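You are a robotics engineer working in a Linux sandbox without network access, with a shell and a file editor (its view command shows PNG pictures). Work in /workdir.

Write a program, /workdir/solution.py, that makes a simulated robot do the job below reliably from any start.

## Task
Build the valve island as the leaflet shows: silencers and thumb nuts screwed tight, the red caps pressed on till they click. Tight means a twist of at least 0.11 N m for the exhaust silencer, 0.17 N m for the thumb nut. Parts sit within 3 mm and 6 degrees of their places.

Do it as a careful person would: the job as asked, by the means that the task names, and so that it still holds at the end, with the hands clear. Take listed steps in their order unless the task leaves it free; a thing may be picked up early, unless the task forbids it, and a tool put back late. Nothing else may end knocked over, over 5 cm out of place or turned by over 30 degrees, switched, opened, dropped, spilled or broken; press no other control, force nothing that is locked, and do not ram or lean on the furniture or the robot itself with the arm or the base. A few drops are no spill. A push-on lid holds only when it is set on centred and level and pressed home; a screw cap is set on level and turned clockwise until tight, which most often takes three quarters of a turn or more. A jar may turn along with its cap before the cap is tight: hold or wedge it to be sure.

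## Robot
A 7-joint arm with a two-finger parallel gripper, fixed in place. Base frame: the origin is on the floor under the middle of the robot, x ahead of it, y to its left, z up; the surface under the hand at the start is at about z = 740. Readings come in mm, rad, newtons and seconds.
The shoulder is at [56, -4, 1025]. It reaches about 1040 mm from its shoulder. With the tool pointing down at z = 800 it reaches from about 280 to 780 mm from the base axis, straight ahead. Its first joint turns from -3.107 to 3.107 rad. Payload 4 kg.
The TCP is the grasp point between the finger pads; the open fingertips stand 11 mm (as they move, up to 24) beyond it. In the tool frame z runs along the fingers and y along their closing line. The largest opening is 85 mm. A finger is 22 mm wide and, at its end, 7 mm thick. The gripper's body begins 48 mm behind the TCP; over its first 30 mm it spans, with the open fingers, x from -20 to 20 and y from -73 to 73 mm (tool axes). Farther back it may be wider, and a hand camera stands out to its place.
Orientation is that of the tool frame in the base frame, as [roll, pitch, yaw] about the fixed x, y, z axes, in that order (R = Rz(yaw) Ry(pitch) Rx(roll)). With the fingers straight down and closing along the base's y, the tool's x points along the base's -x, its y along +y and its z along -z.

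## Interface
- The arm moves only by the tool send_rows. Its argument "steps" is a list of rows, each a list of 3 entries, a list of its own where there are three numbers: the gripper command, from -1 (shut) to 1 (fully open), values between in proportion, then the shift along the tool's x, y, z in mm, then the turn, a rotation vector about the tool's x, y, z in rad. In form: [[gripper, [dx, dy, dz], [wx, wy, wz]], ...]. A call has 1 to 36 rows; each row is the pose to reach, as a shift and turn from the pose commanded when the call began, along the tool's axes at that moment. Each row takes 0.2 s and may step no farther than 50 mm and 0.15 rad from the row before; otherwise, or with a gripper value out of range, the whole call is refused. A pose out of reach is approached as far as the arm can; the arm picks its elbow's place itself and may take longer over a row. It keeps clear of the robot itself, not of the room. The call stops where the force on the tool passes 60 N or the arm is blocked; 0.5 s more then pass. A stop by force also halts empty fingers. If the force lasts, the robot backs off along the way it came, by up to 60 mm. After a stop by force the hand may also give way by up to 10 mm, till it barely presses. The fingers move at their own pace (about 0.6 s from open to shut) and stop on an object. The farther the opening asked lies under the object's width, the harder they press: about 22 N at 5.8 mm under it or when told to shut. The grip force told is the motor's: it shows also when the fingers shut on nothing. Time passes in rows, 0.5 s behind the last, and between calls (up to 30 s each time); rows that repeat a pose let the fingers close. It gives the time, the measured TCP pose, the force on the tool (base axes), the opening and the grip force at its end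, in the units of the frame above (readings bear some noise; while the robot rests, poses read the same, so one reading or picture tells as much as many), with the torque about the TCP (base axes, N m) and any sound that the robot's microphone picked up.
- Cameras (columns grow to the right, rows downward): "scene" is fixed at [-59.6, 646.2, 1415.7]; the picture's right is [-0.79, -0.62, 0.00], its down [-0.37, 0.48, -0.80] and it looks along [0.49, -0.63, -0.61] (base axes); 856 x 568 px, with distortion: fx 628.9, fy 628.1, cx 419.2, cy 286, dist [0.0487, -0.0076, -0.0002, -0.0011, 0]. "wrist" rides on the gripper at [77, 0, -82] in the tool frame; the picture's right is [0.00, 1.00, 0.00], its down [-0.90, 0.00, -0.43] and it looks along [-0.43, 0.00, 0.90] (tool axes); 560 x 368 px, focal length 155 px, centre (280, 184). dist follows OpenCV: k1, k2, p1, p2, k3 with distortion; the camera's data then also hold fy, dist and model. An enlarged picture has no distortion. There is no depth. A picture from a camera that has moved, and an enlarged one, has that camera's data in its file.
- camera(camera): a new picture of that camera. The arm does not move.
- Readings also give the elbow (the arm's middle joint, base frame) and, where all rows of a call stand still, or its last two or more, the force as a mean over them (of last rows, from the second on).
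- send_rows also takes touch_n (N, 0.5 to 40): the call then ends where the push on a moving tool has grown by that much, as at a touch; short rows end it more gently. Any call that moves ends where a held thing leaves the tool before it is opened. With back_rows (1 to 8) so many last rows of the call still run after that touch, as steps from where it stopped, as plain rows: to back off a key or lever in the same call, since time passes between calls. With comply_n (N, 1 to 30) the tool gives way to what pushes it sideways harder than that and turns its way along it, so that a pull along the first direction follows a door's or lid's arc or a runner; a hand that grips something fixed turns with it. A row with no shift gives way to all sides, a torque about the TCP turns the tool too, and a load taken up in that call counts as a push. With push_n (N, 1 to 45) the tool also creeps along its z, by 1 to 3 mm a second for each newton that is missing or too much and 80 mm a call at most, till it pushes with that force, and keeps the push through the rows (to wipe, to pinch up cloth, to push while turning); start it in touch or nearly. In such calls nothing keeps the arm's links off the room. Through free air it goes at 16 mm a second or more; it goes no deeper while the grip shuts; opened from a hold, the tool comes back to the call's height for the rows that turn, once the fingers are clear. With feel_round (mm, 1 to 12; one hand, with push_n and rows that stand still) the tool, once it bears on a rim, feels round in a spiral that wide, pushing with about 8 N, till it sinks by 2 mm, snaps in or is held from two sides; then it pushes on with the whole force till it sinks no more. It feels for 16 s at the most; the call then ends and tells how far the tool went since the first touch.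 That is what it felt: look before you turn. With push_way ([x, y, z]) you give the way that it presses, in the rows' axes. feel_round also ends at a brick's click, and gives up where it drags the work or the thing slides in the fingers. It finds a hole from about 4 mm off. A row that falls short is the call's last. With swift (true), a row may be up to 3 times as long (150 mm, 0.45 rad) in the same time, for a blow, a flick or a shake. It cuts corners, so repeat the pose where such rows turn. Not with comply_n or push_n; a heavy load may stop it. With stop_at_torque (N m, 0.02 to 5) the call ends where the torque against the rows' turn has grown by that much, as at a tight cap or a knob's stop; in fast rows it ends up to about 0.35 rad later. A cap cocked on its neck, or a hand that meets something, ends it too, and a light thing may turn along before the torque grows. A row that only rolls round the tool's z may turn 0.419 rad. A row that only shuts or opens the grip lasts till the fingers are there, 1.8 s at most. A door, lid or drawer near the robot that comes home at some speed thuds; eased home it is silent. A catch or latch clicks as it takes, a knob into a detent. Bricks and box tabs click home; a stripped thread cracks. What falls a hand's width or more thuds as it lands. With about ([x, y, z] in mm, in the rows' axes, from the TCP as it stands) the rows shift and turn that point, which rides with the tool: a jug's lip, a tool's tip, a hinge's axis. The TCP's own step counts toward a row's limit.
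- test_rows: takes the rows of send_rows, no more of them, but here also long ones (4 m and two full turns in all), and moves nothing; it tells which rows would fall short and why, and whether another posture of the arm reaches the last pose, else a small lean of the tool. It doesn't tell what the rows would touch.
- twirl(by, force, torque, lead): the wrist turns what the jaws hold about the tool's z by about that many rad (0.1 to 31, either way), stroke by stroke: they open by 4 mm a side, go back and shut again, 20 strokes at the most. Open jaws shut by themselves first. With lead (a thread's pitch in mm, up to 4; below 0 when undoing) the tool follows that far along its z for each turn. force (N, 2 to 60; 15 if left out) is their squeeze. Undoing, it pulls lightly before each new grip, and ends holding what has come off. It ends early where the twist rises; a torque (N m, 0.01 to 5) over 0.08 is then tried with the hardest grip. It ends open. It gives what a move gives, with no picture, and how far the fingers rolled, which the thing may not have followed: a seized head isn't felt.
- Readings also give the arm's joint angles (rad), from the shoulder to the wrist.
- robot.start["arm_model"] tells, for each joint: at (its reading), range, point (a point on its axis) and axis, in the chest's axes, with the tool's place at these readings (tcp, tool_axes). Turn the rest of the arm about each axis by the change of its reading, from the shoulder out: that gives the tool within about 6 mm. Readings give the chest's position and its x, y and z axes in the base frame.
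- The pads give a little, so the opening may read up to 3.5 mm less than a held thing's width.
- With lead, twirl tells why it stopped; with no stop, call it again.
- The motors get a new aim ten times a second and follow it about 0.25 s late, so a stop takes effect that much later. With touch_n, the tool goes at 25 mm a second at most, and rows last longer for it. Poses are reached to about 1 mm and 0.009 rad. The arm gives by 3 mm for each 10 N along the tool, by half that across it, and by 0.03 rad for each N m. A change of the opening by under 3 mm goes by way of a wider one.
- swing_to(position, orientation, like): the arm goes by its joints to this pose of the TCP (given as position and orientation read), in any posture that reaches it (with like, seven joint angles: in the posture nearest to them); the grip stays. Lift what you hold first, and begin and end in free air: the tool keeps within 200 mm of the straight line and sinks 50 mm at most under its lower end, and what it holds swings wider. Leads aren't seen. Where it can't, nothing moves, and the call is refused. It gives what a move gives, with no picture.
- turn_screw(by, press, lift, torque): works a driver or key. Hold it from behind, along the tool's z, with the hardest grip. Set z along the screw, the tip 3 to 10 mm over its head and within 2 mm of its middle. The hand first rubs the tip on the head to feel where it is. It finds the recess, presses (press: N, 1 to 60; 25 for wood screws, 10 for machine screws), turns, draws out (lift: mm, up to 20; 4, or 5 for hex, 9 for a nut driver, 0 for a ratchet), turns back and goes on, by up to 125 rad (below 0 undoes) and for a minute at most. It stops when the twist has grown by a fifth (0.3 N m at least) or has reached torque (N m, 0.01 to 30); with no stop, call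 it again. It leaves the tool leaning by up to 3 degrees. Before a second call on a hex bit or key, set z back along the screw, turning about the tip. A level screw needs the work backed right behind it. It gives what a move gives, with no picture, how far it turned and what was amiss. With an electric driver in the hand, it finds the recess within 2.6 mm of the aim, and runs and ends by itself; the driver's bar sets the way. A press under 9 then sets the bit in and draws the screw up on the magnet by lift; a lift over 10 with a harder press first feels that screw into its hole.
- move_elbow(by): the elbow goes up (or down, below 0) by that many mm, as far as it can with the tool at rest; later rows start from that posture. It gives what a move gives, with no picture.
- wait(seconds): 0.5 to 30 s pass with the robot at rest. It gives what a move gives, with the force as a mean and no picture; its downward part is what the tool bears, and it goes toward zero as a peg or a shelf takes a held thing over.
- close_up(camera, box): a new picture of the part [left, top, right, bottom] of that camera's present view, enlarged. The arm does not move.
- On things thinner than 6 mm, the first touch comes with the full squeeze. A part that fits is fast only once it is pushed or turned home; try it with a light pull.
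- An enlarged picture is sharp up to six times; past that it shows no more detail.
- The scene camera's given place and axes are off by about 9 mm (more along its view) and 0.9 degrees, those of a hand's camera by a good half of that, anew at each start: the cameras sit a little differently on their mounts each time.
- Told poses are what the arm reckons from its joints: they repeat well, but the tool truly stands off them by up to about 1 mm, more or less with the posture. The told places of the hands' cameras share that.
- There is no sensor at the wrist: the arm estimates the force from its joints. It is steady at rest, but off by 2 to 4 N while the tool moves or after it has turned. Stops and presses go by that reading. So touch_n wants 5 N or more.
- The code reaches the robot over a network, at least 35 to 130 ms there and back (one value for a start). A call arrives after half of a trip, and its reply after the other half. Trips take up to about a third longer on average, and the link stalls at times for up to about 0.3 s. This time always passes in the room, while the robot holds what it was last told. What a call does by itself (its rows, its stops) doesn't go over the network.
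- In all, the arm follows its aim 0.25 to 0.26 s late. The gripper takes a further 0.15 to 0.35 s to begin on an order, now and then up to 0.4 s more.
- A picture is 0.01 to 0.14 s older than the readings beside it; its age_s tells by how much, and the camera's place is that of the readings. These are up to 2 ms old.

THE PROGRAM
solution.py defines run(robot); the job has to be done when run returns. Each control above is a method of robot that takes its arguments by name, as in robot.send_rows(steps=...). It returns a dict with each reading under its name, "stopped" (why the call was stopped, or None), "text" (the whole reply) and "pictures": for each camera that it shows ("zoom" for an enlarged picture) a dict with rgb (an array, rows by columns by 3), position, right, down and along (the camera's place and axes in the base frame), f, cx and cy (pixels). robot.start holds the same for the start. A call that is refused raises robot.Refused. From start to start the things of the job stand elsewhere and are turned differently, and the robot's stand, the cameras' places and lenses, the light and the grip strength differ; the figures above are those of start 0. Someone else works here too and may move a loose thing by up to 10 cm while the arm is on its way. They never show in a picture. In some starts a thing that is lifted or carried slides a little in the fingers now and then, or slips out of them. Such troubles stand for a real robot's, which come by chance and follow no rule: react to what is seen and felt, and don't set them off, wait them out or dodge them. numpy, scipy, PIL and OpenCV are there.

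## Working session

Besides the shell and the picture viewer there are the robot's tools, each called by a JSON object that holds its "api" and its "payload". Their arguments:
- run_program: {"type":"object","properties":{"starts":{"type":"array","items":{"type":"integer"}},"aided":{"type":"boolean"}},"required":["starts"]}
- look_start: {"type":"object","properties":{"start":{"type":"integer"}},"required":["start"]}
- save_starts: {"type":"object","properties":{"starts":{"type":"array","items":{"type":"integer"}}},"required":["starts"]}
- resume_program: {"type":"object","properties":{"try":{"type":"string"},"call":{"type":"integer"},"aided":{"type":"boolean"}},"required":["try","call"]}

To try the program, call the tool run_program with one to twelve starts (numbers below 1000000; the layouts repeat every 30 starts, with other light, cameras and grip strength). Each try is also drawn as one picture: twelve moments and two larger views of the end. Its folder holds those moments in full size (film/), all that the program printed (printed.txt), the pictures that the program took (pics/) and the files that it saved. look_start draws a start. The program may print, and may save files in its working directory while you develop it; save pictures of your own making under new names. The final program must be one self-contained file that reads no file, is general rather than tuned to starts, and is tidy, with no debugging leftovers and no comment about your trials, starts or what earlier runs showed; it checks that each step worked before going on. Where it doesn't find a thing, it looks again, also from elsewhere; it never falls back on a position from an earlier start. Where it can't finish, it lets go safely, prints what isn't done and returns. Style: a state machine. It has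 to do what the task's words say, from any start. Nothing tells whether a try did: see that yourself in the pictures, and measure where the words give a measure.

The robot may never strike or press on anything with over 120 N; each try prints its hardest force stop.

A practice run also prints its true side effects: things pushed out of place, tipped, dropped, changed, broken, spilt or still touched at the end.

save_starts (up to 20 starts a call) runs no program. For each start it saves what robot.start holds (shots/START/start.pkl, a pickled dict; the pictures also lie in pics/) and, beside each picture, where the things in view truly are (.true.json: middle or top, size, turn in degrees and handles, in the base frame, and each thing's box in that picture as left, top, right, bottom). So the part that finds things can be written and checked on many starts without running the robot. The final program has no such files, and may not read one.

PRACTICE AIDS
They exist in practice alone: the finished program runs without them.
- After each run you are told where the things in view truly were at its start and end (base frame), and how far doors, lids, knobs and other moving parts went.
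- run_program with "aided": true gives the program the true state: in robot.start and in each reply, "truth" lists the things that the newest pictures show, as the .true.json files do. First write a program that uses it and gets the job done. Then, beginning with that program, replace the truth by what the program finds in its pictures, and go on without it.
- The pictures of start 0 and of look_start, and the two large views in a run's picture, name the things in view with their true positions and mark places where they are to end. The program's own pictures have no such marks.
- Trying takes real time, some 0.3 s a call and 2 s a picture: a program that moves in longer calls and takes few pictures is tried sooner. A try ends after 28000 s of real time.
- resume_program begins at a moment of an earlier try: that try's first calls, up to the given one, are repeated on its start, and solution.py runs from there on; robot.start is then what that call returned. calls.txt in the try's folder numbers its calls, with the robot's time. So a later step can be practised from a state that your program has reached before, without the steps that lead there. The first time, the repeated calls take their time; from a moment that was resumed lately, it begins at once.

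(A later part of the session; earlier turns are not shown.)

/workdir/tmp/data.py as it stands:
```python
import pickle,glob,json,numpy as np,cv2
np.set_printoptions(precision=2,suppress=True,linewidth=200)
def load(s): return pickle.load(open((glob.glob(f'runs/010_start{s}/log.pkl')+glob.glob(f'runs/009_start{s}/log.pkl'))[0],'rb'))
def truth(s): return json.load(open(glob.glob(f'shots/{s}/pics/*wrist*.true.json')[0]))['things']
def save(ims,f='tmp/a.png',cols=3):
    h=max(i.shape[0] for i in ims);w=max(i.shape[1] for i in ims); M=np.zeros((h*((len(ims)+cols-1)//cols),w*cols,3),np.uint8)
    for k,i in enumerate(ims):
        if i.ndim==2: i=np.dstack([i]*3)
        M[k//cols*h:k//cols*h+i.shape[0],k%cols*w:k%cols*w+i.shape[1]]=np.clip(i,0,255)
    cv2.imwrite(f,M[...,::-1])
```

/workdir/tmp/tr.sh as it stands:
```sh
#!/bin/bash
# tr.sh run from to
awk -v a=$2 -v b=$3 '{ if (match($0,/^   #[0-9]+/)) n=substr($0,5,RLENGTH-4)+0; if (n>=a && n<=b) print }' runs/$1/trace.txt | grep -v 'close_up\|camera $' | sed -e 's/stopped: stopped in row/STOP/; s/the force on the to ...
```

```bash
cd /workdir; cat src/d_arm*; cat tmp/dev.py; cat tmp/lib.py
```

```text
# ---------------------------------------------------------------- the arm

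POSE_SCATTER = np.array([0.35, 0.003])  # of the tool about its command: mm, rad
GIVE = 0.6  # of the arm and its servos along the tool, mm per N


def awkward(angles):
    """Whether the wrist is near or past its dead point, where rows may turn it over."""
    return np.sin(np.maximum(angles[..., 5], 0)) * np.cos(angles[..., 4]) < 0.12


class Arm:
    """Moves the tool through poses of the base frame and keeps track of the commanded pose."""

    def __init__(self, robot):
        self.robot = robot
        model, chest = robot.start["arm_model"], np.array(robot.start["chest position"])
        joints = chest + model["point"]
        self.shoulder = np.array([*joints[0, :2], joints[1, 2]])
        self.upper, self.fore = norm(joints[3] - joints[1]), norm(joints[5] - joints[3])
        self.hand = norm(joints[5] - chest - model["tcp"])
        self.limits = np.array(model["range"])
        self.correction, self.tint = np.eye(4), np.ones(3)
        self.bias, self.pictures = np.zeros(3), 0
        self.opening, self.clicked = FULL_GAP, False
        self.aim, self.doubt = np.eye(4), np.ones(2)
        self.take(robot.start)
        self.seen(robot.start["pictures"]["wrist"])

    # readings

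    def take(self, reply, expected=None):
        """Notes a reply; True if the tool is where it was expected.

        Readings scatter about the commanded pose, which is therefore filtered from them."""
        self.reply = reply
        self.gap, self.joints = reply["finger_gap"], np.array(reply["joint angles"])
        self.stopped = reply.get("stopped") or ""
        self.clicked |= any(sound in str(reply.get("heard")) for sound in ("click", "snap"))
        self.force = np.array(reply.get("mean force") or reply["contact_force"])
        self.tool = pose(np.array(reply["position"]) + self.bias,
                         Rotation.from_euler("xyz", reply["orientation"]).as_matrix())
        if expected is None:
            self.aim, self.doubt = self.tool.copy(), 9 * POSE_SCATTER ** 2
            return False
        off, twist = self.tool[:3, 3] - expected[:3, 3], rotvec(self.tool @ inverse(expected))
        self.doubt += (self.doubt[1] * norm(expected[:3, 3] - self.aim[:3, 3]) ** 2 + 0.002, 1e-7)
        agrees = np.array([norm(off) < 3 + 2 * np.sqrt(self.doubt[0]), norm(twist) < 0.02])
        gain = np.where(agrees, self.doubt / (self.doubt + POSE_SCATTER ** 2), 1)
        self.aim = pose(expected[:3, 3] + gain[0] * off, rot(gain[1] * twist) @ expected[:3, :3])
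        self.doubt = gain * POSE_SCATTER ** 2
        if self.stopped:
            self.aim[:3, 3], self.doubt[0] = self.tool[:3, 3], 4.0
        return agrees.all() and not self.stopped

    def seen(self, picture):
        """Makes a view of a hand picture, and keeps the readings in step with its pose."""
        view = View(picture, self.correction, self.tint, self.gap)
        self.pictures += 1
        change = (view.tool[:3, 3] - self.reply["position"] - self.bias) / min(self.pictures, 12)
        self.bias = self.bias + change
        self.aim[:3, 3] += change
        self.tool = view.tool
        return view

    def look(self, point=None, zoom=1.0):
        """A hand picture, enlarged about a point."""
        if point is None:
            return self.seen(self.robot.camera(camera="wrist")["pictures"]["wrist"])
        local = apply(inverse(self.tool @ CAMERA_MOUNT @ self.correction), point)
        half = WRIST_PICTURE / 2 / zoom
        middle = local[:2] / max(local[2], 1.0) * WRIST_FOCAL + WRIST_PICTURE / 2
        middle = np.clip(middle, half, WRIST_PICTURE - half)
        frame = [int(round(v)) for v in (*(middle - half), *(middle + half))]
        return self.seen(self.robot.close_up(camera="wrist", box=frame)["pictures"]["zoom"])

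    # reach

    def wrist(self, tool):
        return (tool[..., :3, 3] - self.hand * tool[..., :3, 2] - self.shoulder).T

    def posture(self, tool):
        """The joint angles, with the elbow up, for a tool pose or for each of many."""
        x, y, z = self.wrist(tool)
        azimuth, radius = np.arctan2(y, x), np.hypot(x, y)
        elbow = np.arccos(np.clip((radius ** 2 + z ** 2 - self.upper ** 2 - self.fore ** 2)
                                  / (2 * self.upper * self.fore), -1, 1))
        pitch = (np.arctan2(radius, z)
                 - np.arctan2(self.fore * np.sin(elbow), self.upper + self.fore * np.cos(elbow)))
        forearm = Rotation.from_euler("ZY", np.stack([azimuth, pitch + elbow], axis=-1))
        ahead, aside, along = np.moveaxis(forearm.inv().as_matrix() @ tool[..., :3, :3], -2, 0)
        roll = np.arctan(aside.T[2] / (ahead.T[2] + 1e-9))
        flex = np.arctan2(ahead.T[2] * np.cos(roll) + aside.T[2] * np.sin(roll), along.T[2])
        spin = wrap(np.pi - np.arctan2(*(aside.T * np.cos(roll) - ahead.T * np.sin(roll))[:2]))
        return np.stack([azimuth, pitch, 0 * roll, elbow, -roll, flex, spin], axis=-1)

    def reaches(self, tool):
        """Whether the arm takes a tool pose, or each of many, with some room to spare."""
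        (x, y, z), angles = self.wrist(tool), self.posture(tool)
        inside = (angles > self.limits[:, 0] + 0.1) & (angles < self.limits[:, 1] - 0.05)
        return (inside.all(axis=-1) & (angles[..., 3] > 0.35) & ((np.hypot(x, y) > 270) | (z > 0))
                & (abs(angles[..., 6]) < 2.7) & (abs(self.spin(tool)) < 2.7))

    def enters(self, tool):
        """Whether the arm reaches a pose and the way in to it."""
        return self.reaches(tool) & self.reaches(tool @ shift(z=-70))

    def outward(self, point):
        return (point - self.shoulder) * (1, 1, 0)

    def spin(self, tool):
        """The tool's yaw against the outward direction; the last joint follows this closely."""
        yaw = np.arctan2(tool[..., 1, 0] + tool[..., 0, 1], tool[..., 0, 0] - tool[..., 1, 1])
        return wrap(yaw - heading(self.outward(tool[..., :3, 3]).T))

    def arc(self, start, end, count):
        """Poses from start to end round the shoulder, turning the way the last joint allows."""
        def polar(tool):
            way = self.outward(tool[:3, 3])
            lean = rot(-heading(way) * Z) @ bend(-Z, tool[:3, 2])
            return np.r_[heading(way), norm(way), tool[2, 3], self.spin(tool), lean]

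        first, last = polar(start), polar(end)
        first[3] = self.joints[6] + wrap(first[3] - self.joints[6])
        poses = []
        for azimuth, radius, z, spin, *lean in np.linspace(first, last, count + 1)[1:]:
            round_ = rot(azimuth * Z)
            x, y, _ = self.shoulder + radius * round_[:, 0]
            poses.append(pointing_down((x, y, z), azimuth + spin, round_ @ lean))
        return poses

    def sweep(self, start, end, finer=1):
        """An arc in steps that a row may take, or finer."""
        poses = [start] + self.arc(start, end, 12)
        steps = [inverse(a) @ b for a, b in zip(poses, poses[1:])]
        rows = 12 * max(max(norm(s[:3, 3]) / 45, norm(rotvec(s)) / 0.14) for s in steps)
        return self.arc(start, end, finer * int(np.ceil(rows + 1e-6)))

    @staticmethod
    def line(start, end, step):
        """Poses along a straight line, at most step apart."""
        way, twist = end[:3, 3] - start[:3, 3], rotvec(end @ inverse(start))
        count = int(np.ceil(max(norm(way) / step, norm(twist) / 0.12, 1e-6)))
        return [pose(start[:3, 3] + way * t, rot(twist * t) @ start[:3, :3])
                for t in np.linspace(0, 1, count + 1)[1:]]

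    # motion

    def rows(self, poses):
        local = [inverse(self.aim) @ target for target in poses]
        grip = float(np.clip(2 * self.opening / FULL_GAP - 1, -1, 1))
        return [[grip, p[:3, 3].tolist(), rotvec(p).tolist()] for p in local]

    def follow(self, poses, **options):
        """Goes through the poses; True if nothing stopped the move."""
        while poses:
            too_far = [norm(rotvec(inverse(self.aim) @ p)) > 2.9 for p in poses[:36]]
            count = (too_far + [True]).index(True)
            reply = self.robot.send_rows(steps=self.rows(poses[:count]), **options)
            if not self.take(reply, poses[count - 1]):
                return False
            poses = poses[count:]
        return True

    def go(self, poses):
        """Goes through the poses. After a small miss it lets the arm settle, or corrects it."""
        if self.follow(poses):
            return
        if not self.stopped and norm((self.tool - poses[-1])[:3, 3]) < 15 and norm(self.force) < 10:
            self.aim = poses[-1].copy()
            if self.follow([self.aim]) or self.straight(poses[-1]):
                return
        raise Trouble(self.stopped or "the arm fell short")

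    def straight(self, target, step=20.0, **options):
        return self.follow(self.line(self.aim, target, step), **options)

    def swing_to(self, target, like):
        """Goes by the joints, if it can, to a pose in free air, in the posture for another pose."""
        with suppress(self.robot.Refused):
            self.take(self.robot.swing_to(
                position=(target[:3, 3] - self.bias).tolist(), like=self.posture(like).tolist(),
                orientation=Rotation.from_matrix(target[:3, :3]).as_euler("xyz").tolist()))
        if self.stopped:
            raise Trouble(self.stopped)

    def grip(self, opening):
        self.opening = opening
        self.follow([self.aim])

    def push(self, force, rows=8, **options):
        """Presses along the tool with a force."""
        self.take(self.robot.send_rows(steps=self.rows([self.aim] * rows), push_n=force, **options))

    def ease(self):
        """Takes most of the push off what the tool bears on."""
        bearing = -self.force @ self.tool[:3, 2]
        if bearing > 6:
            self.follow([self.aim @ shift(z=-GIVE * (bearing - 3))])

    def twirl(self, angle, **options):
        """Turns a part in strokes; gives the twist that it ended at, or 0 if it turned freely."""
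        self.take(self.robot.twirl(by=float(angle), **options))
        self.opening = self.gap
        told = re.search(r"about ([\d.]+) N m", self.stopped)
        return float(told[1]) if told else options["torque"] * ("rose to" in self.stopped)

    def raise_elbow(self):
        if abs(self.joints[2]) > 0.35:
            self.take(self.robot.move_elbow(by=200), self.aim)




# ---- dev wrapper
import pickle as _pk, time as _time, traceback as _tb, builtins as _bi
_LOG=[]; _T=open('trace.txt','w',buffering=1); _N=[0]; _J=[None]; _P=[0]
def _w(*a): _bi.print(*a,file=_T)
def print(*a):
    _w('PRINT',*a)
    _P[0]+=not str(a[0]).startswith('Done')
    if _P[0]<3 or 'Not' in a[0] or 'built' in a[0]: _bi.print(_N[0],' '.join(map(str,a))[:50])
def _r(v,n=1): return np.round(np.asarray(v,float),n).tolist()
class _Robot:
    def __init__(s,r): s.r=r; s.start=r.start; s.Refused=r.Refused; _LOG.append(('start',{},s.strip(r.start)))
    def strip(s,rep):
        rep=dict(rep); rep['pictures']={k:{a:b for a,b in p.items() if a!='rgb'} for k,p in (rep.get('pictures') or {}).items()}; return rep
    def __getattr__(s,name):
        def call(**k):
            try: rep=getattr(s.r,name)(**k)
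            except s.Refused as e:
                _LOG.append((name,k,str(e))); _w('   REFUSED',name,e); raise
            _N[0]+=1; _LOG.append((name,k,s.strip(rep)))
            o={a:(round(b,2) if isinstance(b,float) else b) for a,b in k.items() if a not in('steps','camera')}
            if name in('camera','close_up'): _w('   #%d'%_N[0],name,k.get('box','')); return rep
            J=_J[0]; p=np.array(rep['position'])
            if J and J.bench: p=apply(inverse(J.bench.frame),p+J.arm.bias)
            _w('   #%d t%.0f'%(_N[0],rep['clock']),name[:5],len(k.get('steps',[])),o or '',_r(p),'gap',rep['finger_gap'],'F',_r(rep.get('mean force') or rep['contact_force']),'j3 %.2f j7 %.2f'%(rep['joint angles'][2],rep['joint angles'][6]),
               *['%s: %s'%(a,str(rep[a])[:70]) for a in('stopped','heard','fingers rolled','the tool went since the first touch') if rep.get(a)])
            return rep
        return call
_S={}
def snap(J):
    t=lambda x:(x.kind.name+str(x.kind.colour),x.place,x.mark); b=J.bench
    return dict(frame=b.frame,manifold=b.manifold.place,scenery=[t(x) for x in b.scenery],fitted=[t(x) for x in b.fitted],loose=[t(x) for x in b.loose],
      arm={k:v for k,v in vars(J.arm).items() if k not in('robot','reply')},part=J.part and t(J.part),seat=J.seat and J.seats.index(J.seat),
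      grasp=J.grasp and {k:v for k,v in vars(J.grasp).items() if k!='part'},held=bool(J.held))
def _loc(P): return inverse(_J[0].bench.frame)@P
def _th(t): return '%s%s %.2f %s'%(t.kind.name,'' if t.upright else '(L)',t.mark,_r(_loc(t.place)[:3,3],0))
def _wrap(obj,name,before=None,after=None):
    f=getattr(obj,name) if obj else globals()[name]
    def g(*a,**k):
        if before: before(*a,**k)
        out=f(*a,**k)
        if after: after(out,*a,**k)
        return out
    g.__name__=name
    setattr(obj,name,g) if obj else globals().__setitem__(name,g)
def _state(n):
    def b(J):
        if J.bench: _S[_N[0]]=_pk.loads(_pk.dumps(snap(J)))
        _w('%s [%s] cpu %.0f'%(n,J.seat.name if J.seat else '',_time.process_time()), _th(J.part) if J.part and n in('inspect','decide','pick') else '')
    return b
for _n in 'locate calibrate survey search inspect decide pick grip set_down unload carry insert screw_on snap_on leave check run_down tighten press audit recover finish'.split():
    if hasattr(Job,_n): _wrap(Job,_n,_state(_n))
_wrap(Job,'survey',after=lambda o,J:_w('  BENCH',_r(J.bench.frame[:3,3]),'; '.join(_th(t) for t in J.bench.scenery+sorted(J.bench.loose,key=lambda t:t.kind.name))))
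_wrap(None,'calibrate',after=lambda o,tr:_w('  CAL',len(tr),_r(o[0][:3,3]),_r(rotvec(o[0]),3),'misfit %.2f'%o[2]))
_wrap(Job,'decide',after=lambda o,J:_w('  GRASP final',J.grasp.final,'open %.0f'%J.grasp.opening,'tilt %.0f'%np.degrees(np.arccos(min(1,-J.grasp.tool[2,2]))),'goal',_r(_loc(J.grasp.goal)[:3,3],0),'up %.1f'%J.grasp.goal[2,2],'' if np.allclose(J.grasp.hold,J.grasp.take) else 'CANT'))
_wrap(Job,'gauge',after=lambda o,J,v:_w('  GAUGE',J.held.part.kind.name,_r(o[0],2),'%.3f'%o[1],'mark %.2f'%judge(J.held.part.kind,v.tool@inverse(J.held.hold),v)[0]))
_wrap(Job,'sight_seat',after=lambda o,J,v:_w('  SEAT',J.seat.kind.name,_r((inverse(J.place_of(J.seat))@o[1])[:2,3],2),'%.2f'%o[0]))
_wrap(Job,'height',after=lambda o,J:_w('  HEIGHT',J.seat.kind.name,'%.1f'%o,'off',_r((_loc(J.in_hand().place)-_loc(J.held.goal))[:2,3],2)))
_wrap(None,'find_seated',after=lambda o,t,v:_w('  SEATED',t.kind.name,len(v),'%.2f'%o.mark,_r((inverse(_J[0].place_of(_J[0].seat))@o.place)[:3,3],2),'tilt %.1f'%np.degrees(np.arccos(min(1,o.place[2,2])))))
_wrap(Job,'grip',after=lambda o,J:_w('  SEEMING',J.part.kind.name,_r(J.held.hold[:3,:3].T@(apply(J.held.seeming,J.part.shape.middle)-J.part.shape.middle),2),'hold',_r(J.held.hold[:3,3],2)))
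_wrap(None,'identify_askew',after=lambda o,v,p,k:_w('  ASKEW',_r(apply(inverse(_J[0].bench.frame),p),0),len(v),_th(o[0]),'up %.2f'%o[0].place[2,2]))
def run(robot):
    try:
        _J[0]=Job(_Robot(robot)); _J[0].run()
    except Exception:
        _w(_tb.format_exc()); _bi.print('CRASH',_tb.format_exc()[-120:])
    finally:
        _pk.dump(_LOG,open('log.pkl','wb')); _pk.dump(_S,open('snaps.pkl','wb'))
_wrap(None,'find_island',after=lambda o,m,f,v:_w('  ISLAND',None if o is None else (_r((inverse(m.place)@o)[:2,3],2),'%.2f deg'%np.degrees(heading((inverse(m.place)@o)[:,0])))))
_wrap(Job,'done',lambda J:_w('PRINT Done:',J.agenda[0][0].__name__,J.agenda[0][1].name))
import glob
exec(''.join(open(f).read() for f in sorted(glob.glob('src/[a-z]_*.py'))))
exec(open('tmp/data.py').read())
import time
def draw(view,things,up=1,gamma=.75,im=None,col=(0,255,255),shown=True):
    if im is None: im=cv2.resize((255*np.clip(view.rgb/255,0,1)**gamma).astype(np.uint8),None,fx=up,fy=up,interpolation=cv2.INTER_CUBIC)
    for sh,pl in things:
        t=Trace(sh,pl,view); ok=view.shows(t.points) if shown else np.ones(len(t.points),bool)
        d=t.steps@pl[:3,:3].T*.3
        for a,b in zip(view.project((t.points-d)[ok]),view.project((t.points+d)[ok])):
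            if abs(a).max()<3000 and abs(b).max()<3000: cv2.line(im,tuple((((a+.5)*up-.5)*16).astype(int).tolist()),tuple((((b+.5)*up-.5)*16).astype(int).tolist()),col,1,cv2.LINE_AA,4)
    return im
class Run:
    def __init__(s,name):
        s.dir='runs/'+name; s.log=pickle.load(open(s.dir+'/log.pkl','rb')); s.calls=[c for c in s.log if isinstance(c[2],dict)]
        s.C,s.tint=np.eye(4),np.ones(3)
    def picture(s,n):
        rep=s.calls[n][2]; k='zoom' if 'zoom' in rep['pictures'] else 'wrist'; p=dict(rep['pictures'][k])
        p['rgb']=cv2.imread(sorted(glob.glob(s.dir+'/pics/*.png'),key=lambda f:int(f.split('/')[-1].split('_')[0]))[2+s.pics().index(n)])[...,::-1].copy(); return p
    def view(s,n): return View(s.picture(n),s.C,s.tint,next(c[2]['finger_gap'] for c in s.calls[n::-1] if 'finger_gap' in c[2]))
    def pics(s): return [n for n,c in enumerate(s.calls) if c[0] in('camera','close_up')]
def calibrated(name):
    R=Run(name); P=R.pics()
    m,M=spot_manifold(R.view(P[0]),np.array([400,0,771.]),800,np.radians(np.arange(0,180,4)),2.5)
    if M[:2,1]@M[:2,3]<0: M=M@turn(np.pi*Z)
    V=[R.view(n) for n in P[1:6]]
    R.C,R.M,_=calibrate([t for t in (trace_rings(v,M) for v in V) if t]); R.tint=colour_cast(V[0]); return R
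KINDS={k.name+str(k.colour):k for k in [*PARTS,MANIFOLD,TRAY,BIN,LEAFLET,HOLDER,REST,*STRAYS.values()]}
class Stop(BaseException): pass
class Fake:
    Refused=KeyError
    def __init__(s,R,stop): s.R,s.n,s.stop=R,0,stop; s.start=dict(R.calls[0][2]); s.start['pictures']={'wrist':dict(s.start['pictures']['wrist'],rgb=np.zeros((368,560,3)))}
    def __getattr__(s,name):
        def call(**k):
            s.n+=1
            if s.n>s.stop: raise Stop
            c=s.R.calls[s.n]; assert c[0]==name,(s.n,c[0],name); rep=dict(c[2])
            if name in('camera','close_up'): rep['pictures']={'zoom' if name=='close_up' else 'wrist':s.R.picture(s.n)}
            return rep
        return call
def snap(J):
    t=lambda x:(x.kind.name+str(x.kind.colour),x.place,x.mark); b=J.bench
    return dict(frame=b.frame,manifold=b.manifold.place,scenery=[t(x) for x in b.scenery],fitted=[t(x) for x in b.fitted],loose=[t(x) for x in b.loose],
      arm={k:v for k,v in vars(J.arm).items() if k not in('robot','reply')},part=J.part and t(J.part),seat=J.seat and J.seats.index(J.seat),
      grasp=J.grasp and {k:v for k,v in vars(J.grasp).items() if k!='part'},held=bool(J.held))
def restore(R,S):
    J=Job(Fake(R,0)); vars(J.arm).update(S['arm']); J.bench=b=Bench(S['frame']); b.manifold.place=S['manifold']; T=lambda x:Thing(KINDS[x[0]],x[1],x[2])
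    b.scenery,b.fitted,b.loose=([T(x) for x in S[k]] for k in('scenery','fitted','loose')); J.plan=Planner(J.arm,b)
    if S['part']: p=T(S['part']); J.part=next((x for x in b.loose if norm(x.middle-p.middle)<.1),p)
    if S['seat'] is not None: J.seat=J.seats[S['seat']]
    if S['grasp']: J.grasp=Grasp(J.part,Y,-Z,(1,1)); vars(J.grasp).update(S['grasp']); J.held=J.grasp if S['held'] else None
    R.C,R.tint=J.arm.correction,J.arm.tint
    return J
def replay(name,n):
    R=Run(name); J=Job(Fake(R,n))
    try: J.run()
    except Stop: pass
    except Exception as e: print('EXC',e)
    pickle.dump(snap(J),open(f'tmp/snap_{name}_{n}.pkl','wb'))
def at(name,n):
    R=Run(name); f=f'tmp/snap_{name}_{n}.pkl'
    if glob.glob(f): return R,restore(R,pickle.load(open(f,'rb')))
    S=pickle.load(open(R.dir+'/snaps.pkl','rb')); return R,restore(R,S[max(k for k in S if k<=n)])
def loc(J,P): return inverse(J.bench.frame)@P
```

```bash
cd /workdir; grep -n '^press' runs/019_start67/trace.txt | head -40; tmp/tr.sh 019_start67 440 548 170 | cut -c1-190 | head -150
```

```text
817:press [red cap on valve 1] cpu 93 
827:press [red cap on valve 1] cpu 93 
837:press [red cap on valve 1] cpu 94 
846:press [red cap on valve 1] cpu 94 
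855:press [red cap on valve 1] cpu 94 
864:press [red cap on valve 1] cpu 94 
873:press [red cap on valve 1] cpu 94 
882:press [red cap on valve 1] cpu 94 
891:press [red cap on valve 1] cpu 94 
   #440 t1156 11  [-251.3,-128.8,114.2] gap 30.9 F [1.1,1.4,-0.3] j3 -0.15 j7 -0.09
   #442 t1160 12  [-281.3,-104.7,111.9] gap 30.9 F [3.9,3.1,1.4] j3 -0.33 j7 0.85
decide [coil on valve 4] cpu 91 coil 0.76 [-267.0,-98.0,-27.0]
  GRASP final True open 36 tilt 0 goal [35.0,14.0,28.0] up 1.0 
pick [coil on valve 4] cpu 91 coil 0.76 [-267.0,-98.0,-27.0]
   #444 t1162 6  [-266.8,-98.3,63.6] gap 35.7 F [3.2,4.9,1.8] j3 -0.47 j7 1.05
   #445 t1163 move_ 0 {'by': 200} [-266.6,-98.1,63.6] gap 35.7 F [2.7,4.7,1.7] j3 -0.37 j7 1.13
   #447 t1165 1  [-266.6,-98.5,56.3] gap 35.7 F [2.9,2.6,3.9] j3 -0.36 j7 1.12
   #448 t1167 10 {'touch_n': 7} [-267.0,-99.2,8.1] gap 35.7 F [-0.8,1.9,-0.1] j3 -0.31 j7 1.09
grip [coil on valve 4] cpu 91 
   #450 t1169 1  [-266.9,-99.2,8.5] gap 22.1 F [-0.4,2.0,-0.4] j3 -0.32 j7 1.09
  SEEMING coil [-0.37,-0.15,0.54] hold [-0.19,0.11,35.37]
carry [coil on valve 4] cpu 91 
   #452 t1174 24  [34.7,14.2,126.6] gap 22.1 F [-3.9,-1.7,-6.0] j3 0.33 j7 -0.42
  GAUGE coil [0.01,0.04,-0.03] 0.002 mark 0.84
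  SEAT coil [0.92,0.01] 0.93
insert [coil on valve 4] cpu 92 
   #454 t1176 1  [36.3,14.2,122.5] gap 22.1 F [-1.8,-1.4,-4.0] j3 0.33 j7 -0.42
   #455 t1177 5 {'touch_n': 7} [36.0,14.3,101.1] gap 22.1 F [-1.6,-0.9,-1.5] j3 0.32 j7 -0.41
INJECT coil on valve 4 0
   #456 t1178 1  [36.0,14.3,101.3] gap 31.5 F [-1.8,-1.2,-2.0] j3 0.32 j7 -0.42
PRINT insert: the held thing left the tool (injected)
recover [coil on valve 4] cpu 92 
   #457 t1180 1  [36.0,14.3,101.2] gap 41.6 F [-1.8,-1.1,-2.1] j3 0.32 j7 -0.42
   #458 t1181 3  [35.9,14.4,156.2] gap 41.6 F [-1.3,-1.1,-1.4] j3 0.33 j7 -0.44
check [coil on valve 4] cpu 92 
  SEATED coil 1 0.77 [0.34,0.4,-1.24] tilt 1.1
PRINT Done: check coil on valve 4
inspect [coil on valve 5] cpu 92 coil 0.92 [-394.0,93.0,-27.0]
   #460 t1184 11  [-377.2,63.0,113.8] gap 41.6 F [1.5,-0.1,-0.4] j3 0.04 j7 0.01
decide [coil on valve 5] cpu 92 coil 0.87 [-395.0,93.0,-27.0]
  GRASP final True open 36 tilt 0 goal [70.0,14.0,28.0] up 1.0 
pick [coil on valve 5] cpu 92 coil 0.87 [-395.0,93.0,-27.0]
   #462 t1186 4  [-395.3,93.2,64.5] gap 36.3 F [-0.8,0.4,0.5] j3 0.03 j7 0.05
   #464 t1187 1  [-394.6,92.7,56.4] gap 36.3 F [-0.2,-0.2,0.2] j3 0.03 j7 0.05
   #465 t1189 10 {'touch_n': 7} [-394.5,92.4,9.1] gap 36.3 F [0.1,0.5,0.1] j3 0.02 j7 0.05
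grip [coil on valve 5] cpu 92 
   #467 t1191 1  [-394.8,92.6,9.6] gap 22.5 F [-0.2,-0.3,-0.1] j3 0.02 j7 0.06
  SEEMING coil [-0.39,-0.12,0.54] hold [-0.02,-0.09,36.5]
carry [coil on valve 5] cpu 92 
   #469 t1195 17  [69.8,13.0,128.5] gap 22.5 F [1.0,1.7,-0.6] j3 -0.12 j7 1.23
  GAUGE coil [-0.14,0.01,0.21] 0.004 mark 0.94
  SEAT coil [-0.55,0.13] 0.96
insert [coil on valve 5] cpu 92 
   #471 t1196 1  [68.2,14.0,122.8] gap 22.5 F [-0.2,0.8,-0.1] j3 -0.12 j7 1.23
   #472 t1198 5 {'touch_n': 7} [69.6,14.2,102.8] gap 22.5 F [1.9,0.1,1.8] j3 -0.12 j7 1.22
   #473 t1202 21 {'touch_n': 7} [69.6,14.1,64.8] gap 22.5 F [-2.0,0.2,2.8] j3 -0.10 j7 1.24
  HEIGHT coil 0.1 off [0.23,0.28]
  HEIGHT coil 0.1 off [0.23,0.28]
leave [coil on valve 5] cpu 92 
   #474 t1204 1  [69.6,14.0,64.8] gap 30.9 F [-1.4,0.6,-0.8] j3 -0.10 j7 1.24
   #475 t1206 4  [69.3,13.6,117.1] gap 30.9 F [-0.3,0.6,-1.5] j3 -0.11 j7 1.24
check [coil on valve 5] cpu 92 
  SEATED coil 1 0.94 [-0.34,0.53,-0.73] tilt 0.6
PRINT Done: check coil on valve 5
inspect [red cap on valve 1] cpu 92 red cap 0.93 [-61.0,-74.0,-31.0]
   #477 t1208 8  [-60.9,-109.5,103.9] gap 30.9 F [-1.8,-2.2,-2.4] j3 0.13 j7 0.09
decide [red cap on valve 1] cpu 93 red cap 0.87 [-62.0,-73.0,-31.0]
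  GRASP final True open 30 tilt 0 goal [-70.0,14.0,53.0] up 1.0 
pick [red cap on valve 1] cpu 93 red cap 0.87 [-62.0,-73.0,-31.0]
   #479 t1210 4  [-61.6,-74.0,53.3] gap 30.9 F [-1.7,-2.3,-3.0] j3 0.15 j7 0.15
   #481 t1211 1  [-61.7,-73.6,45.5] gap 30.9 F [-2.2,-0.7,-3.2] j3 0.14 j7 0.15
   #482 t1214 10 {'touch_n': 7} [-61.5,-73.4,-1.2] gap 30.9 F [1.4,0.4,0.3] j3 0.12 j7 0.17
grip [red cap on valve 1] cpu 93 
   #484 t1215 1  [-61.7,-73.2,-0.8] gap 16.8 F [0.6,-0.2,0.8] j3 0.13 j7 0.16
  SEEMING red cap [-0.06,-0.13,0.03] hold [0.35,0.35,30.24]
carry [red cap on valve 1] cpu 93 
   #486 t1218 8  [-70.3,14.3,121.0] gap 16.8 F [-0.1,-1.1,1.2] j3 0.15 j7 0.08
  GAUGE red cap [-0.28,0.04,0.33] 0.008 mark 0.78
  SEAT red cap [-0.14,-0.83] 0.80
insert [red cap on valve 1] cpu 93 
   #488 t1219 1  [-70.5,13.5,118.2] gap 16.8 F [-0.3,-1.2,-0.2] j3 0.15 j7 0.08
   #489 t1220 5 {'touch_n': 7} [-70.2,14.1,96.8] gap 16.8 F [-0.2,1.4,0.8] j3 0.15 j7 0.09
INJECT red cap on valve 1 0
   #490 t1222 1  [-70.3,14.0,96.7] gap 24.8 F [-0.8,0.1,0.2] j3 0.15 j7 0.08
PRINT insert: the held thing left the tool (injected)
recover [red cap on valve 1] cpu 93 
   #491 t1224 1  [-70.1,14.0,96.8] gap 34.9 F [-1.4,0.1,1.0] j3 0.15 j7 0.09
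   #492 t1225 3  [-70.4,13.6,152.0] gap 34.9 F [0.1,0.7,-0.8] j3 0.15 j7 0.07
check [red cap on valve 1] cpu 93 
  SEATED red cap 1 0.93 [-0.28,-0.61,3.59] tilt 0.1
PRINT Done: check red cap on valve 1
press [red cap on valve 1] cpu 93 
   #494 t1228 12  [-70.7,14.2,105.1] gap 0.0 F [0.3,0.4,1.9] j3 0.54 j7 -1.27
   #495 t1229 move_ 0 {'by': 200} [-70.5,14.1,104.4] gap 0.0 F [0.6,1.2,0.3] j3 0.43 j7 -1.32
   #496 t1232 10 {'touch_n': 7} [-70.3,14.3,91.4] gap 0.0 F [-1.3,0.2,0.6] j3 0.43 j7 -1.32 STOP 10: the force on the tool changed by as much as was ask heard: snap
   #497 t1235 12 {'push_n': 32} [-70.3,14.5,90.9] gap 0.0 F [-7.7,-6.2,27.7] j3 0.42 j7 -1.31
   #498 t1236 4  [-70.2,14.0,127.0] gap 0.0 F [-0.5,0.3,-1.9] j3 0.44 j7 -1.34
PRINT press: the arm fell short
recover [red cap on valve 1] cpu 93 
   #499 t1237 1  [-70.0,14.1,126.8] gap 10.1 F [-0.9,0.0,-1.9] j3 0.44 j7 -1.34
   #500 t1239 3  [-70.8,14.8,182.1] gap 10.1 F [-0.6,-1.2,-0.6] j3 0.45 j7 -1.36
press [red cap on valve 1] cpu 93 
   #501 t1240 2  [-69.5,13.8,104.3] gap 0.0 F [-0.3,-0.3,-0.1] j3 0.42 j7 -1.34
   #502 t1241 move_ 0 {'by': 200} [-69.6,14.0,104.6] gap 0.0 F [-1.0,-0.6,-0.7] j3 0.27 j7 -1.42
   #503 t1244 10 {'touch_n': 7} [-70.6,13.7,91.8] gap 0.0 F [1.1,-0.8,2.3] j3 0.27 j7 -1.42 STOP 9: touch
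   #504 t1247 12 {'push_n': 32} [-70.6,14.3,91.3] gap 0.0 F [-5.6,-6.5,28.2] j3 0.27 j7 -1.42
   #505 t1248 4  [-70.7,14.2,128.1] gap 0.0 F [-0.1,0.6,-0.9] j3 0.28 j7 -1.43
PRINT press: the arm fell short
recover [red cap on valve 1] cpu 94 
   #506 t1250 1  [-69.5,14.4,128.0] gap 10.1 F [0.1,0.4,-0.6] j3 0.27 j7 -1.42
   #507 t1251 3  [-69.1,14.5,183.4] gap 10.1 F [1.6,0.0,-0.2] j3 0.28 j7 -1.44
press [red cap on valve 1] cpu 94 
   #508 t1252 2  [-70.1,14.4,104.3] gap 0.0 F [1.1,0.2,1.2] j3 0.26 j7 -1.42
   #509 t1254 10 {'touch_n': 7} [-70.1,14.5,91.6] gap 0.0 F [-2.4,-0.1,1.7] j3 0.26 j7 -1.42 STOP 9: touch
   #510 t1257 12 {'push_n': 32} [-70.1,14.9,91.2] gap 0.0 F [-8.8,-6.5,27.8] j3 0.26 j7 -1.41
   #511 t1259 4  [-70.5,14.2,126.9] gap 0.0 F [-0.9,1.0,-1.3] j3 0.27 j7 -1.43
PRINT press: the arm fell short
recover [red cap on valve 1] cpu 94 
   #512 t1260 1  [-70.5,14.3,127.0] gap 10.1 F [-0.5,1.0,-1.6] j3 0.27 j7 -1.43
   #513 t1261 3  [-69.8,14.3,182.1] gap 10.1 F [-0.4,1.8,0.0] j3 0.27 j7 -1.44
press [red cap on valve 1] cpu 94 
   #514 t1262 2  [-70.1,14.5,105.1] gap 0.0 F [-0.6,-0.2,-1.0] j3 0.26 j7 -1.42
   #515 t1264 11 {'touch_n': 7} [-70.3,14.4,91.6] gap 0.0 F [0.1,2.0,3.0] j3 0.25 j7 -1.42 STOP 9: touch
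   #516 t1268 12 {'push_n': 32} [-70.3,14.5,91.2] gap 0.0 F [-4.7,-3.7,28.2] j3 0.25 j7 -1.42
   #517 t1269 4  [-70.6,14.4,127.7] gap 0.0 F [0.5,0.5,0.5] j3 0.26 j7 -1.43
PRINT press: the arm fell short
recover [red cap on valve 1] cpu 94 
   #518 t1270 1  [-70.5,14.6,127.9] gap 10.1 F [0.3,0.1,1.2] j3 0.26 j7 -1.44
   #519 t1271 3  [-70.3,14.6,183.0] gap 10.1 F [2.0,1.7,0.0] j3 0.27 j7 -1.46
press [red cap on valve 1] cpu 94 
   #520 t1272 2  [-70.5,14.4,104.9] gap 0.0 F [-0.2,1.2,0.6] j3 0.26 j7 -1.43
   #521 t1275 11 {'touch_n': 7} [-69.8,14.0,91.6] gap 0.0 F [0.0,0.2,2.0] j3 0.25 j7 -1.42 STOP 11: the force on the tool changed by as much as was ask
   #522 t1278 12 {'push_n': 32} [-69.8,14.3,91.1] gap 0.0 F [-5.8,-7.1,28.3] j3 0.25 j7 -1.42
   #523 t1280 4  [-70.4,14.5,129.5] gap 0.0 F [0.1,-0.8,-0.8] j3 0.26 j7 -1.44
PRINT press: the arm fell short
recover [red cap on valve 1] cpu 94 
   #524 t1281 1  [-70.4,14.5,129.2] gap 10.1 F [-0.4,-0.1,-1.0] j3 0.26 j7 -1.44
   #525 t1282 3  [-70.8,13.9,183.7] gap 10.1 F [0.9,0.0,-0.3] j3 0.27 j7 -1.45
press [red cap on valve 1] cpu 94 
   #526 t1284 2  [-69.9,14.1,104.5] gap 0.0 F [1.1,-0.7,0.3] j3 0.25 j7 -1.44
   #527 t1286 10 {'touch_n': 7} [-69.8,14.6,91.4] gap 0.0 F [-0.6,-0.2,1.4] j3 0.25 j7 -1.43 STOP 10: the force on the tool changed by as much as was ask
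   #528 t1289 12 {'push_n': 32} [-69.8,14.9,91.0] gap 0.0 F [-6.4,-6.6,28.2] j3 0.24 j7 -1.43
   #529 t1290 4  [-70.2,15.0,128.2] gap 0.0 F [-0.6,1.2,-0.1] j3 0.26 j7 -1.45
PRINT press: the arm fell short
recover [red cap on valve 1] cpu 94 
   #530 t1292 1  [-70.0,14.2,127.7] gap 10.1 F [-0.8,0.2,0.1] j3 0.25 j7 -1.45
   #531 t1293 3  [-70.5,13.8,182.1] gap 10.1 F [-0.4,0.8,-0.3] j3 0.26 j7 -1.46
press [red cap on valve 1] cpu 94 
   #532 t1294 2  [-70.8,14.8,105.0] gap 0.0 F [0.7,-0.5,-0.2] j3 0.24 j7 -1.43
   #533 t1297 11 {'touch_n': 7} [-70.5,13.9,91.6] gap 0.0 F [-1.8,-1.4,1.7] j3 0.24 j7 -1.43 STOP 10: the force on the tool changed by as much as was ask
   #534 t1300 12 {'push_n': 32} [-70.5,14.4,91.2] gap 0.0 F [-8.0,-7.5,28.1] j3 0.24 j7 -1.43
   #535 t1301 4  [-70.2,14.5,127.7] gap 0.0 F [-1.2,0.5,0.9] j3 0.25 j7 -1.44
PRINT press: the arm fell short
recover [red cap on valve 1] cpu 94 
   #536 t1302 1  [-70.1,14.6,127.9] gap 10.1 F [-0.8,0.2,0.5] j3 0.25 j7 -1.44
   #537 t1304 3  [-70.2,13.4,182.9] gap 10.1 F [-2.2,-0.1,0.6] j3 0.26 j7 -1.45
press [red cap on valve 1] cpu 94 
   #538 t1305 2  [-70.3,14.5,105.3] gap 0.0 F [-1.6,-0.9,1.1] j3 0.24 j7 -1.43
   #539 t1307 11 {'touch_n': 7} [-70.5,14.5,91.6] gap 0.0 F [-0.1,-0.1,2.1] j3 0.23 j7 -1.43 STOP 11: the force on the tool changed by as much as was ask
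```

```bash
cd /workdir; for s in 60 63 66 69 79; do echo == $s; grep '^PRINT' runs/019_start$s/trace.txt | grep -v Done: | uniq -c | cut -c1-110; done; tmp/tr.sh 019_start66 165 215 170 | cut -c1-170
```

```text
== 60
      2 PRINT insert: the held thing left the tool (injected)
      3 PRINT press: the arm fell short
      2 PRINT insert: the held thing left the tool (injected)
      7 PRINT press: the arm fell short
      1 PRINT The valve island is built.
== 63
      3 PRINT insert: the held thing left the tool (injected)
      9 PRINT press: the arm fell short
      1 PRINT Not done: red cap on valve 5
== 66
      1 PRINT insert: the held thing left the tool (injected)
      1 PRINT carry: stopped in row 9: the held thing left the tool; the commanded pose is now the measured on
      1 PRINT Not done: orange valve in pocket 5, blanking block in pocket 3, clamp bar on the studs, thumb nu
== 69
      2 PRINT insert: the held thing left the tool (injected)
      1 PRINT check: the orange valve in pocket 2 is not in its place
      5 PRINT insert: the held thing left the tool (injected)
      9 PRINT press: the arm fell short
      1 PRINT Not done: red cap on valve 1, red cap on valve 2, red cap on valve 4, red cap on valve 5
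== 79
      4 PRINT insert: the held thing left the tool (injected)
      1 PRINT check: the orange valve in pocket 5 is not in its place
      2 PRINT insert: the held thing left the tool (injected)
      4 PRINT press: the arm fell short
      1 PRINT insert: the held thing left the tool (injected)
      9 PRINT press: the arm fell short
      1 PRINT Not done: red cap on valve 4, red cap on valve 5
   #165 t432 1  [-140.6,90.5,-1.5] gap 52.0 F [-0.3,0.2,1.4] j3 -0.31 j7 1.21
  SEEMING green valve [-0.91,0.1,1.2] hold [-0.2,0.0,29.6]
carry [green valve in pocket 4] cpu 59 
   #167 t437 14  [35.7,0.7,66.2] gap 52.0 F [0.9,0.8,0.8] j3 -0.40 j7 1.61
   #168 t438 move_ 0 {'by': 200} [35.0,-0.1,65.9] gap 52.0 F [-0.3,1.0,-0.1] j3 -0.22 j7 1.74
  GAUGE green valve [-0.03,0.01,0.03] 0.009 mark 0.91
  SEAT green valve [-0.16,-0.28] 1.00
insert [green valve in pocket 4] cpu 59 
   #170 t439 1  [35.4,-0.4,60.5] gap 52.0 F [-0.8,0.4,0.1] j3 -0.21 j7 1.73
   #171 t441 5 {'touch_n': 7} [34.9,0.0,39.3] gap 52.0 F [-0.1,0.6,-1.1] j3 -0.20 j7 1.72
   #172 t443 7 {'touch_n': 7} [34.7,-0.3,29.5] gap 52.0 F [-1.3,-0.9,5.3] j3 -0.20 j7 1.71
  HEIGHT green valve -0.2 off [0.07,-0.04]
  HEIGHT green valve -0.2 off [0.07,-0.04]
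leave [green valve in pocket 4] cpu 59 
   #173 t444 1  [34.7,-0.5,29.5] gap 60.0 F [-0.2,-0.3,0.7] j3 -0.20 j7 1.71
   #174 t446 4  [34.2,-0.1,82.5] gap 60.5 F [-0.2,-1.0,-1.2] j3 -0.23 j7 1.73
check [green valve in pocket 4] cpu 59 
  SEAT green valve [0.0,0.0] 0.25
  SEATED green valve 1 0.92 [0.15,-0.53,-0.72] tilt 0.5
PRINT Done: check green valve in pocket 4
inspect [orange valve in pocket 2] cpu 59 orange valve 0.87 [-91.0,-187.0,-31.0]
   #176 t450 14  [-94.4,-221.6,128.9] gap 60.0 F [0.6,-1.8,1.1] j3 0.06 j7 0.02
decide [orange valve in pocket 2] cpu 60 orange valve 0.95 [-91.0,-186.0,-31.0]
  GRASP final True open 65 tilt 0 goal [-35.0,0.0,0.0] up 1.0 
pick [orange valve in pocket 2] cpu 60 orange valve 0.95 [-91.0,-186.0,-31.0]
   #178 t452 4  [-90.6,-186.8,53.8] gap 65.3 F [-0.3,-3.1,0.8] j3 0.07 j7 0.13
   #180 t453 1  [-91.4,-186.8,46.2] gap 65.3 F [-0.8,-2.4,1.8] j3 0.07 j7 0.13
   #181 t456 10 {'touch_n': 7} [-90.8,-186.7,-0.8] gap 65.3 F [1.0,0.0,0.1] j3 0.04 j7 0.15
grip [orange valve in pocket 2] cpu 61 
   #183 t458 1  [-90.8,-186.7,-0.5] gap 52.0 F [0.9,0.1,0.2] j3 0.04 j7 0.15
  SEEMING orange valve [-1.19,0.18,1.61] hold [0.11,0.0,30.69]
carry [orange valve in pocket 2] cpu 61 
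   #185 t460 19  [-83.9,-153.8,80.2] gap 0.0 F [1.1,0.5,-1.3] j3 -0.01 j7 0.36 STOP 9: the held thing left the tool; the commanded pose is  heard: thud
PRINT carry: stopped in row 9: the held thing left the tool; the commanded pose is now the measured one
recover [orange valve in pocket 2] cpu 61 
   #186 t462 1  [-84.1,-153.8,80.1] gap 9.9 F [1.2,0.6,-1.4] j3 -0.01 j7 0.35
   #187 t463 3  [-84.6,-153.6,135.2] gap 9.9 F [1.3,0.4,-0.7] j3 -0.02 j7 0.36
search [orange valve in pocket 2] cpu 61 
   #188 t466 12  [-86.6,-154.5,159.2] gap 9.9 F [1.8,2.7,-3.3] j3 -0.31 j7 1.66
   #190 t471 15  [-83.6,-150.9,159.6] gap 9.9 F [1.0,-0.3,0.2] j3 0.05 j7 0.01
   #192 t476 15  [-81.6,-155.0,159.2] gap 9.9 F [0.2,-0.9,-1.0] j3 0.34 j7 -1.66
search [orange valve in pocket 2] cpu 66 
   #194 t479 1  [-97.9,-121.5,159.0] gap 9.9 F [0.1,-0.2,-0.7] j3 0.30 j7 -1.67
   #196 t484 15  [-99.5,-117.4,159.2] gap 9.9 F [1.7,-0.9,0.3] j3 -0.03 j7 -0.01
   #198 t490 15  [-103.3,-121.0,159.2] gap 9.9 F [1.1,2.6,-3.0] j3 -0.40 j7 1.64
   #199 t490 move_ 0 {'by': 200} [-103.2,-121.0,159.4] gap 9.9 F [1.2,2.5,-3.1] j3 -0.40 j7 1.63
search [orange valve in pocket 2] cpu 69 
   #201 t493 3  [-92.4,-0.7,158.6] gap 9.9 F [2.0,3.2,-3.0] j3 -0.37 j7 1.65
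   #202 t494 move_ 0 {'by': 200} [-92.3,-1.4,159.3] gap 9.9 F [1.9,3.6,-2.8] j3 -0.01 j7 1.83
   #204 t499 15  [-89.5,3.0,159.8] gap 9.9 F [1.0,0.1,-0.9] j3 0.44 j7 0.21
   #205 t500 move_ 0 {'by': 200} [-89.4,2.8,159.5] gap 9.9 F [0.1,-0.9,-0.3] j3 0.27 j7 0.13
   #207 t506 15  [-86.9,-1.2,159.9] gap 9.9 F [0.9,-0.4,0.4] j3 0.71 j7 -1.48
   #208 t508 move_ 0 {'by': 200} [-86.8,-1.2,159.5] gap 9.9 F [0.8,-0.9,-0.2] j3 0.16 j7 -1.75
inspect [orange valve in pocket 2] cpu 74 orange valve 0.84 [-407.0,-81.0,-27.0]
   #210 t514 20  [-387.5,-109.2,132.8] gap 9.9 F [2.2,0.1,-1.7] j3 -0.50 j7 -0.28
   #211 t516 move_ 0 {'by': 200} [-386.9,-109.2,132.9] gap 9.9 F [1.7,0.8,-1.0] j3 -0.35 j7 -0.19
decide [orange valve in pocket 2] cpu 75 orange valve 0.88 [-407.0,-81.0,-27.0]
  GRASP final True open 65 tilt 0 goal [-35.0,0.0,0.0] up 1.0 
pick [orange valve in pocket 2] cpu 75 orange valve 0.88 [-407.0,-81.0,-27.0]
   #213 t519 8  [-406.6,-81.5,58.1] gap 64.8 F [1.0,1.1,-2.7] j3 -0.51 j7 0.45
   #214 t520 move_ 0 {'by': 200} [-406.7,-81.4,58.5] gap 64.8 F [1.2,1.3,-2.3] j3 -0.02 j7 0.81
```

```bash
cd /workdir; ls runs/019_start66 runs/019_start66/film; cat runs/019_start66/calls.txt | sed -n 180,190p | cut -c1-200
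```

```text
runs/019_start66:
calls.txt
film
film.png
log.pkl
pics
printed.txt
snaps.pkl
solution.py
trace.txt

runs/019_start66/film:
00_0s.png
01_18s.png
02_38s.png
03_86s.png
04_136s.png
05_201s.png
06_226s.png
07_342s.png
08_404s.png
09_476s.png
10_564s.png
11_634s.png
180 453.4 s send_rows
181 456.0 s send_rows
182 456.1 s close_up
183 457.9 s send_rows
184 458.0 s close_up
185 460.5 s send_rows
186 461.7 s send_rows
187 462.9 s send_rows
188 466.0 s send_rows
189 466.1 s close_up
190 471.0 s send_rows
```

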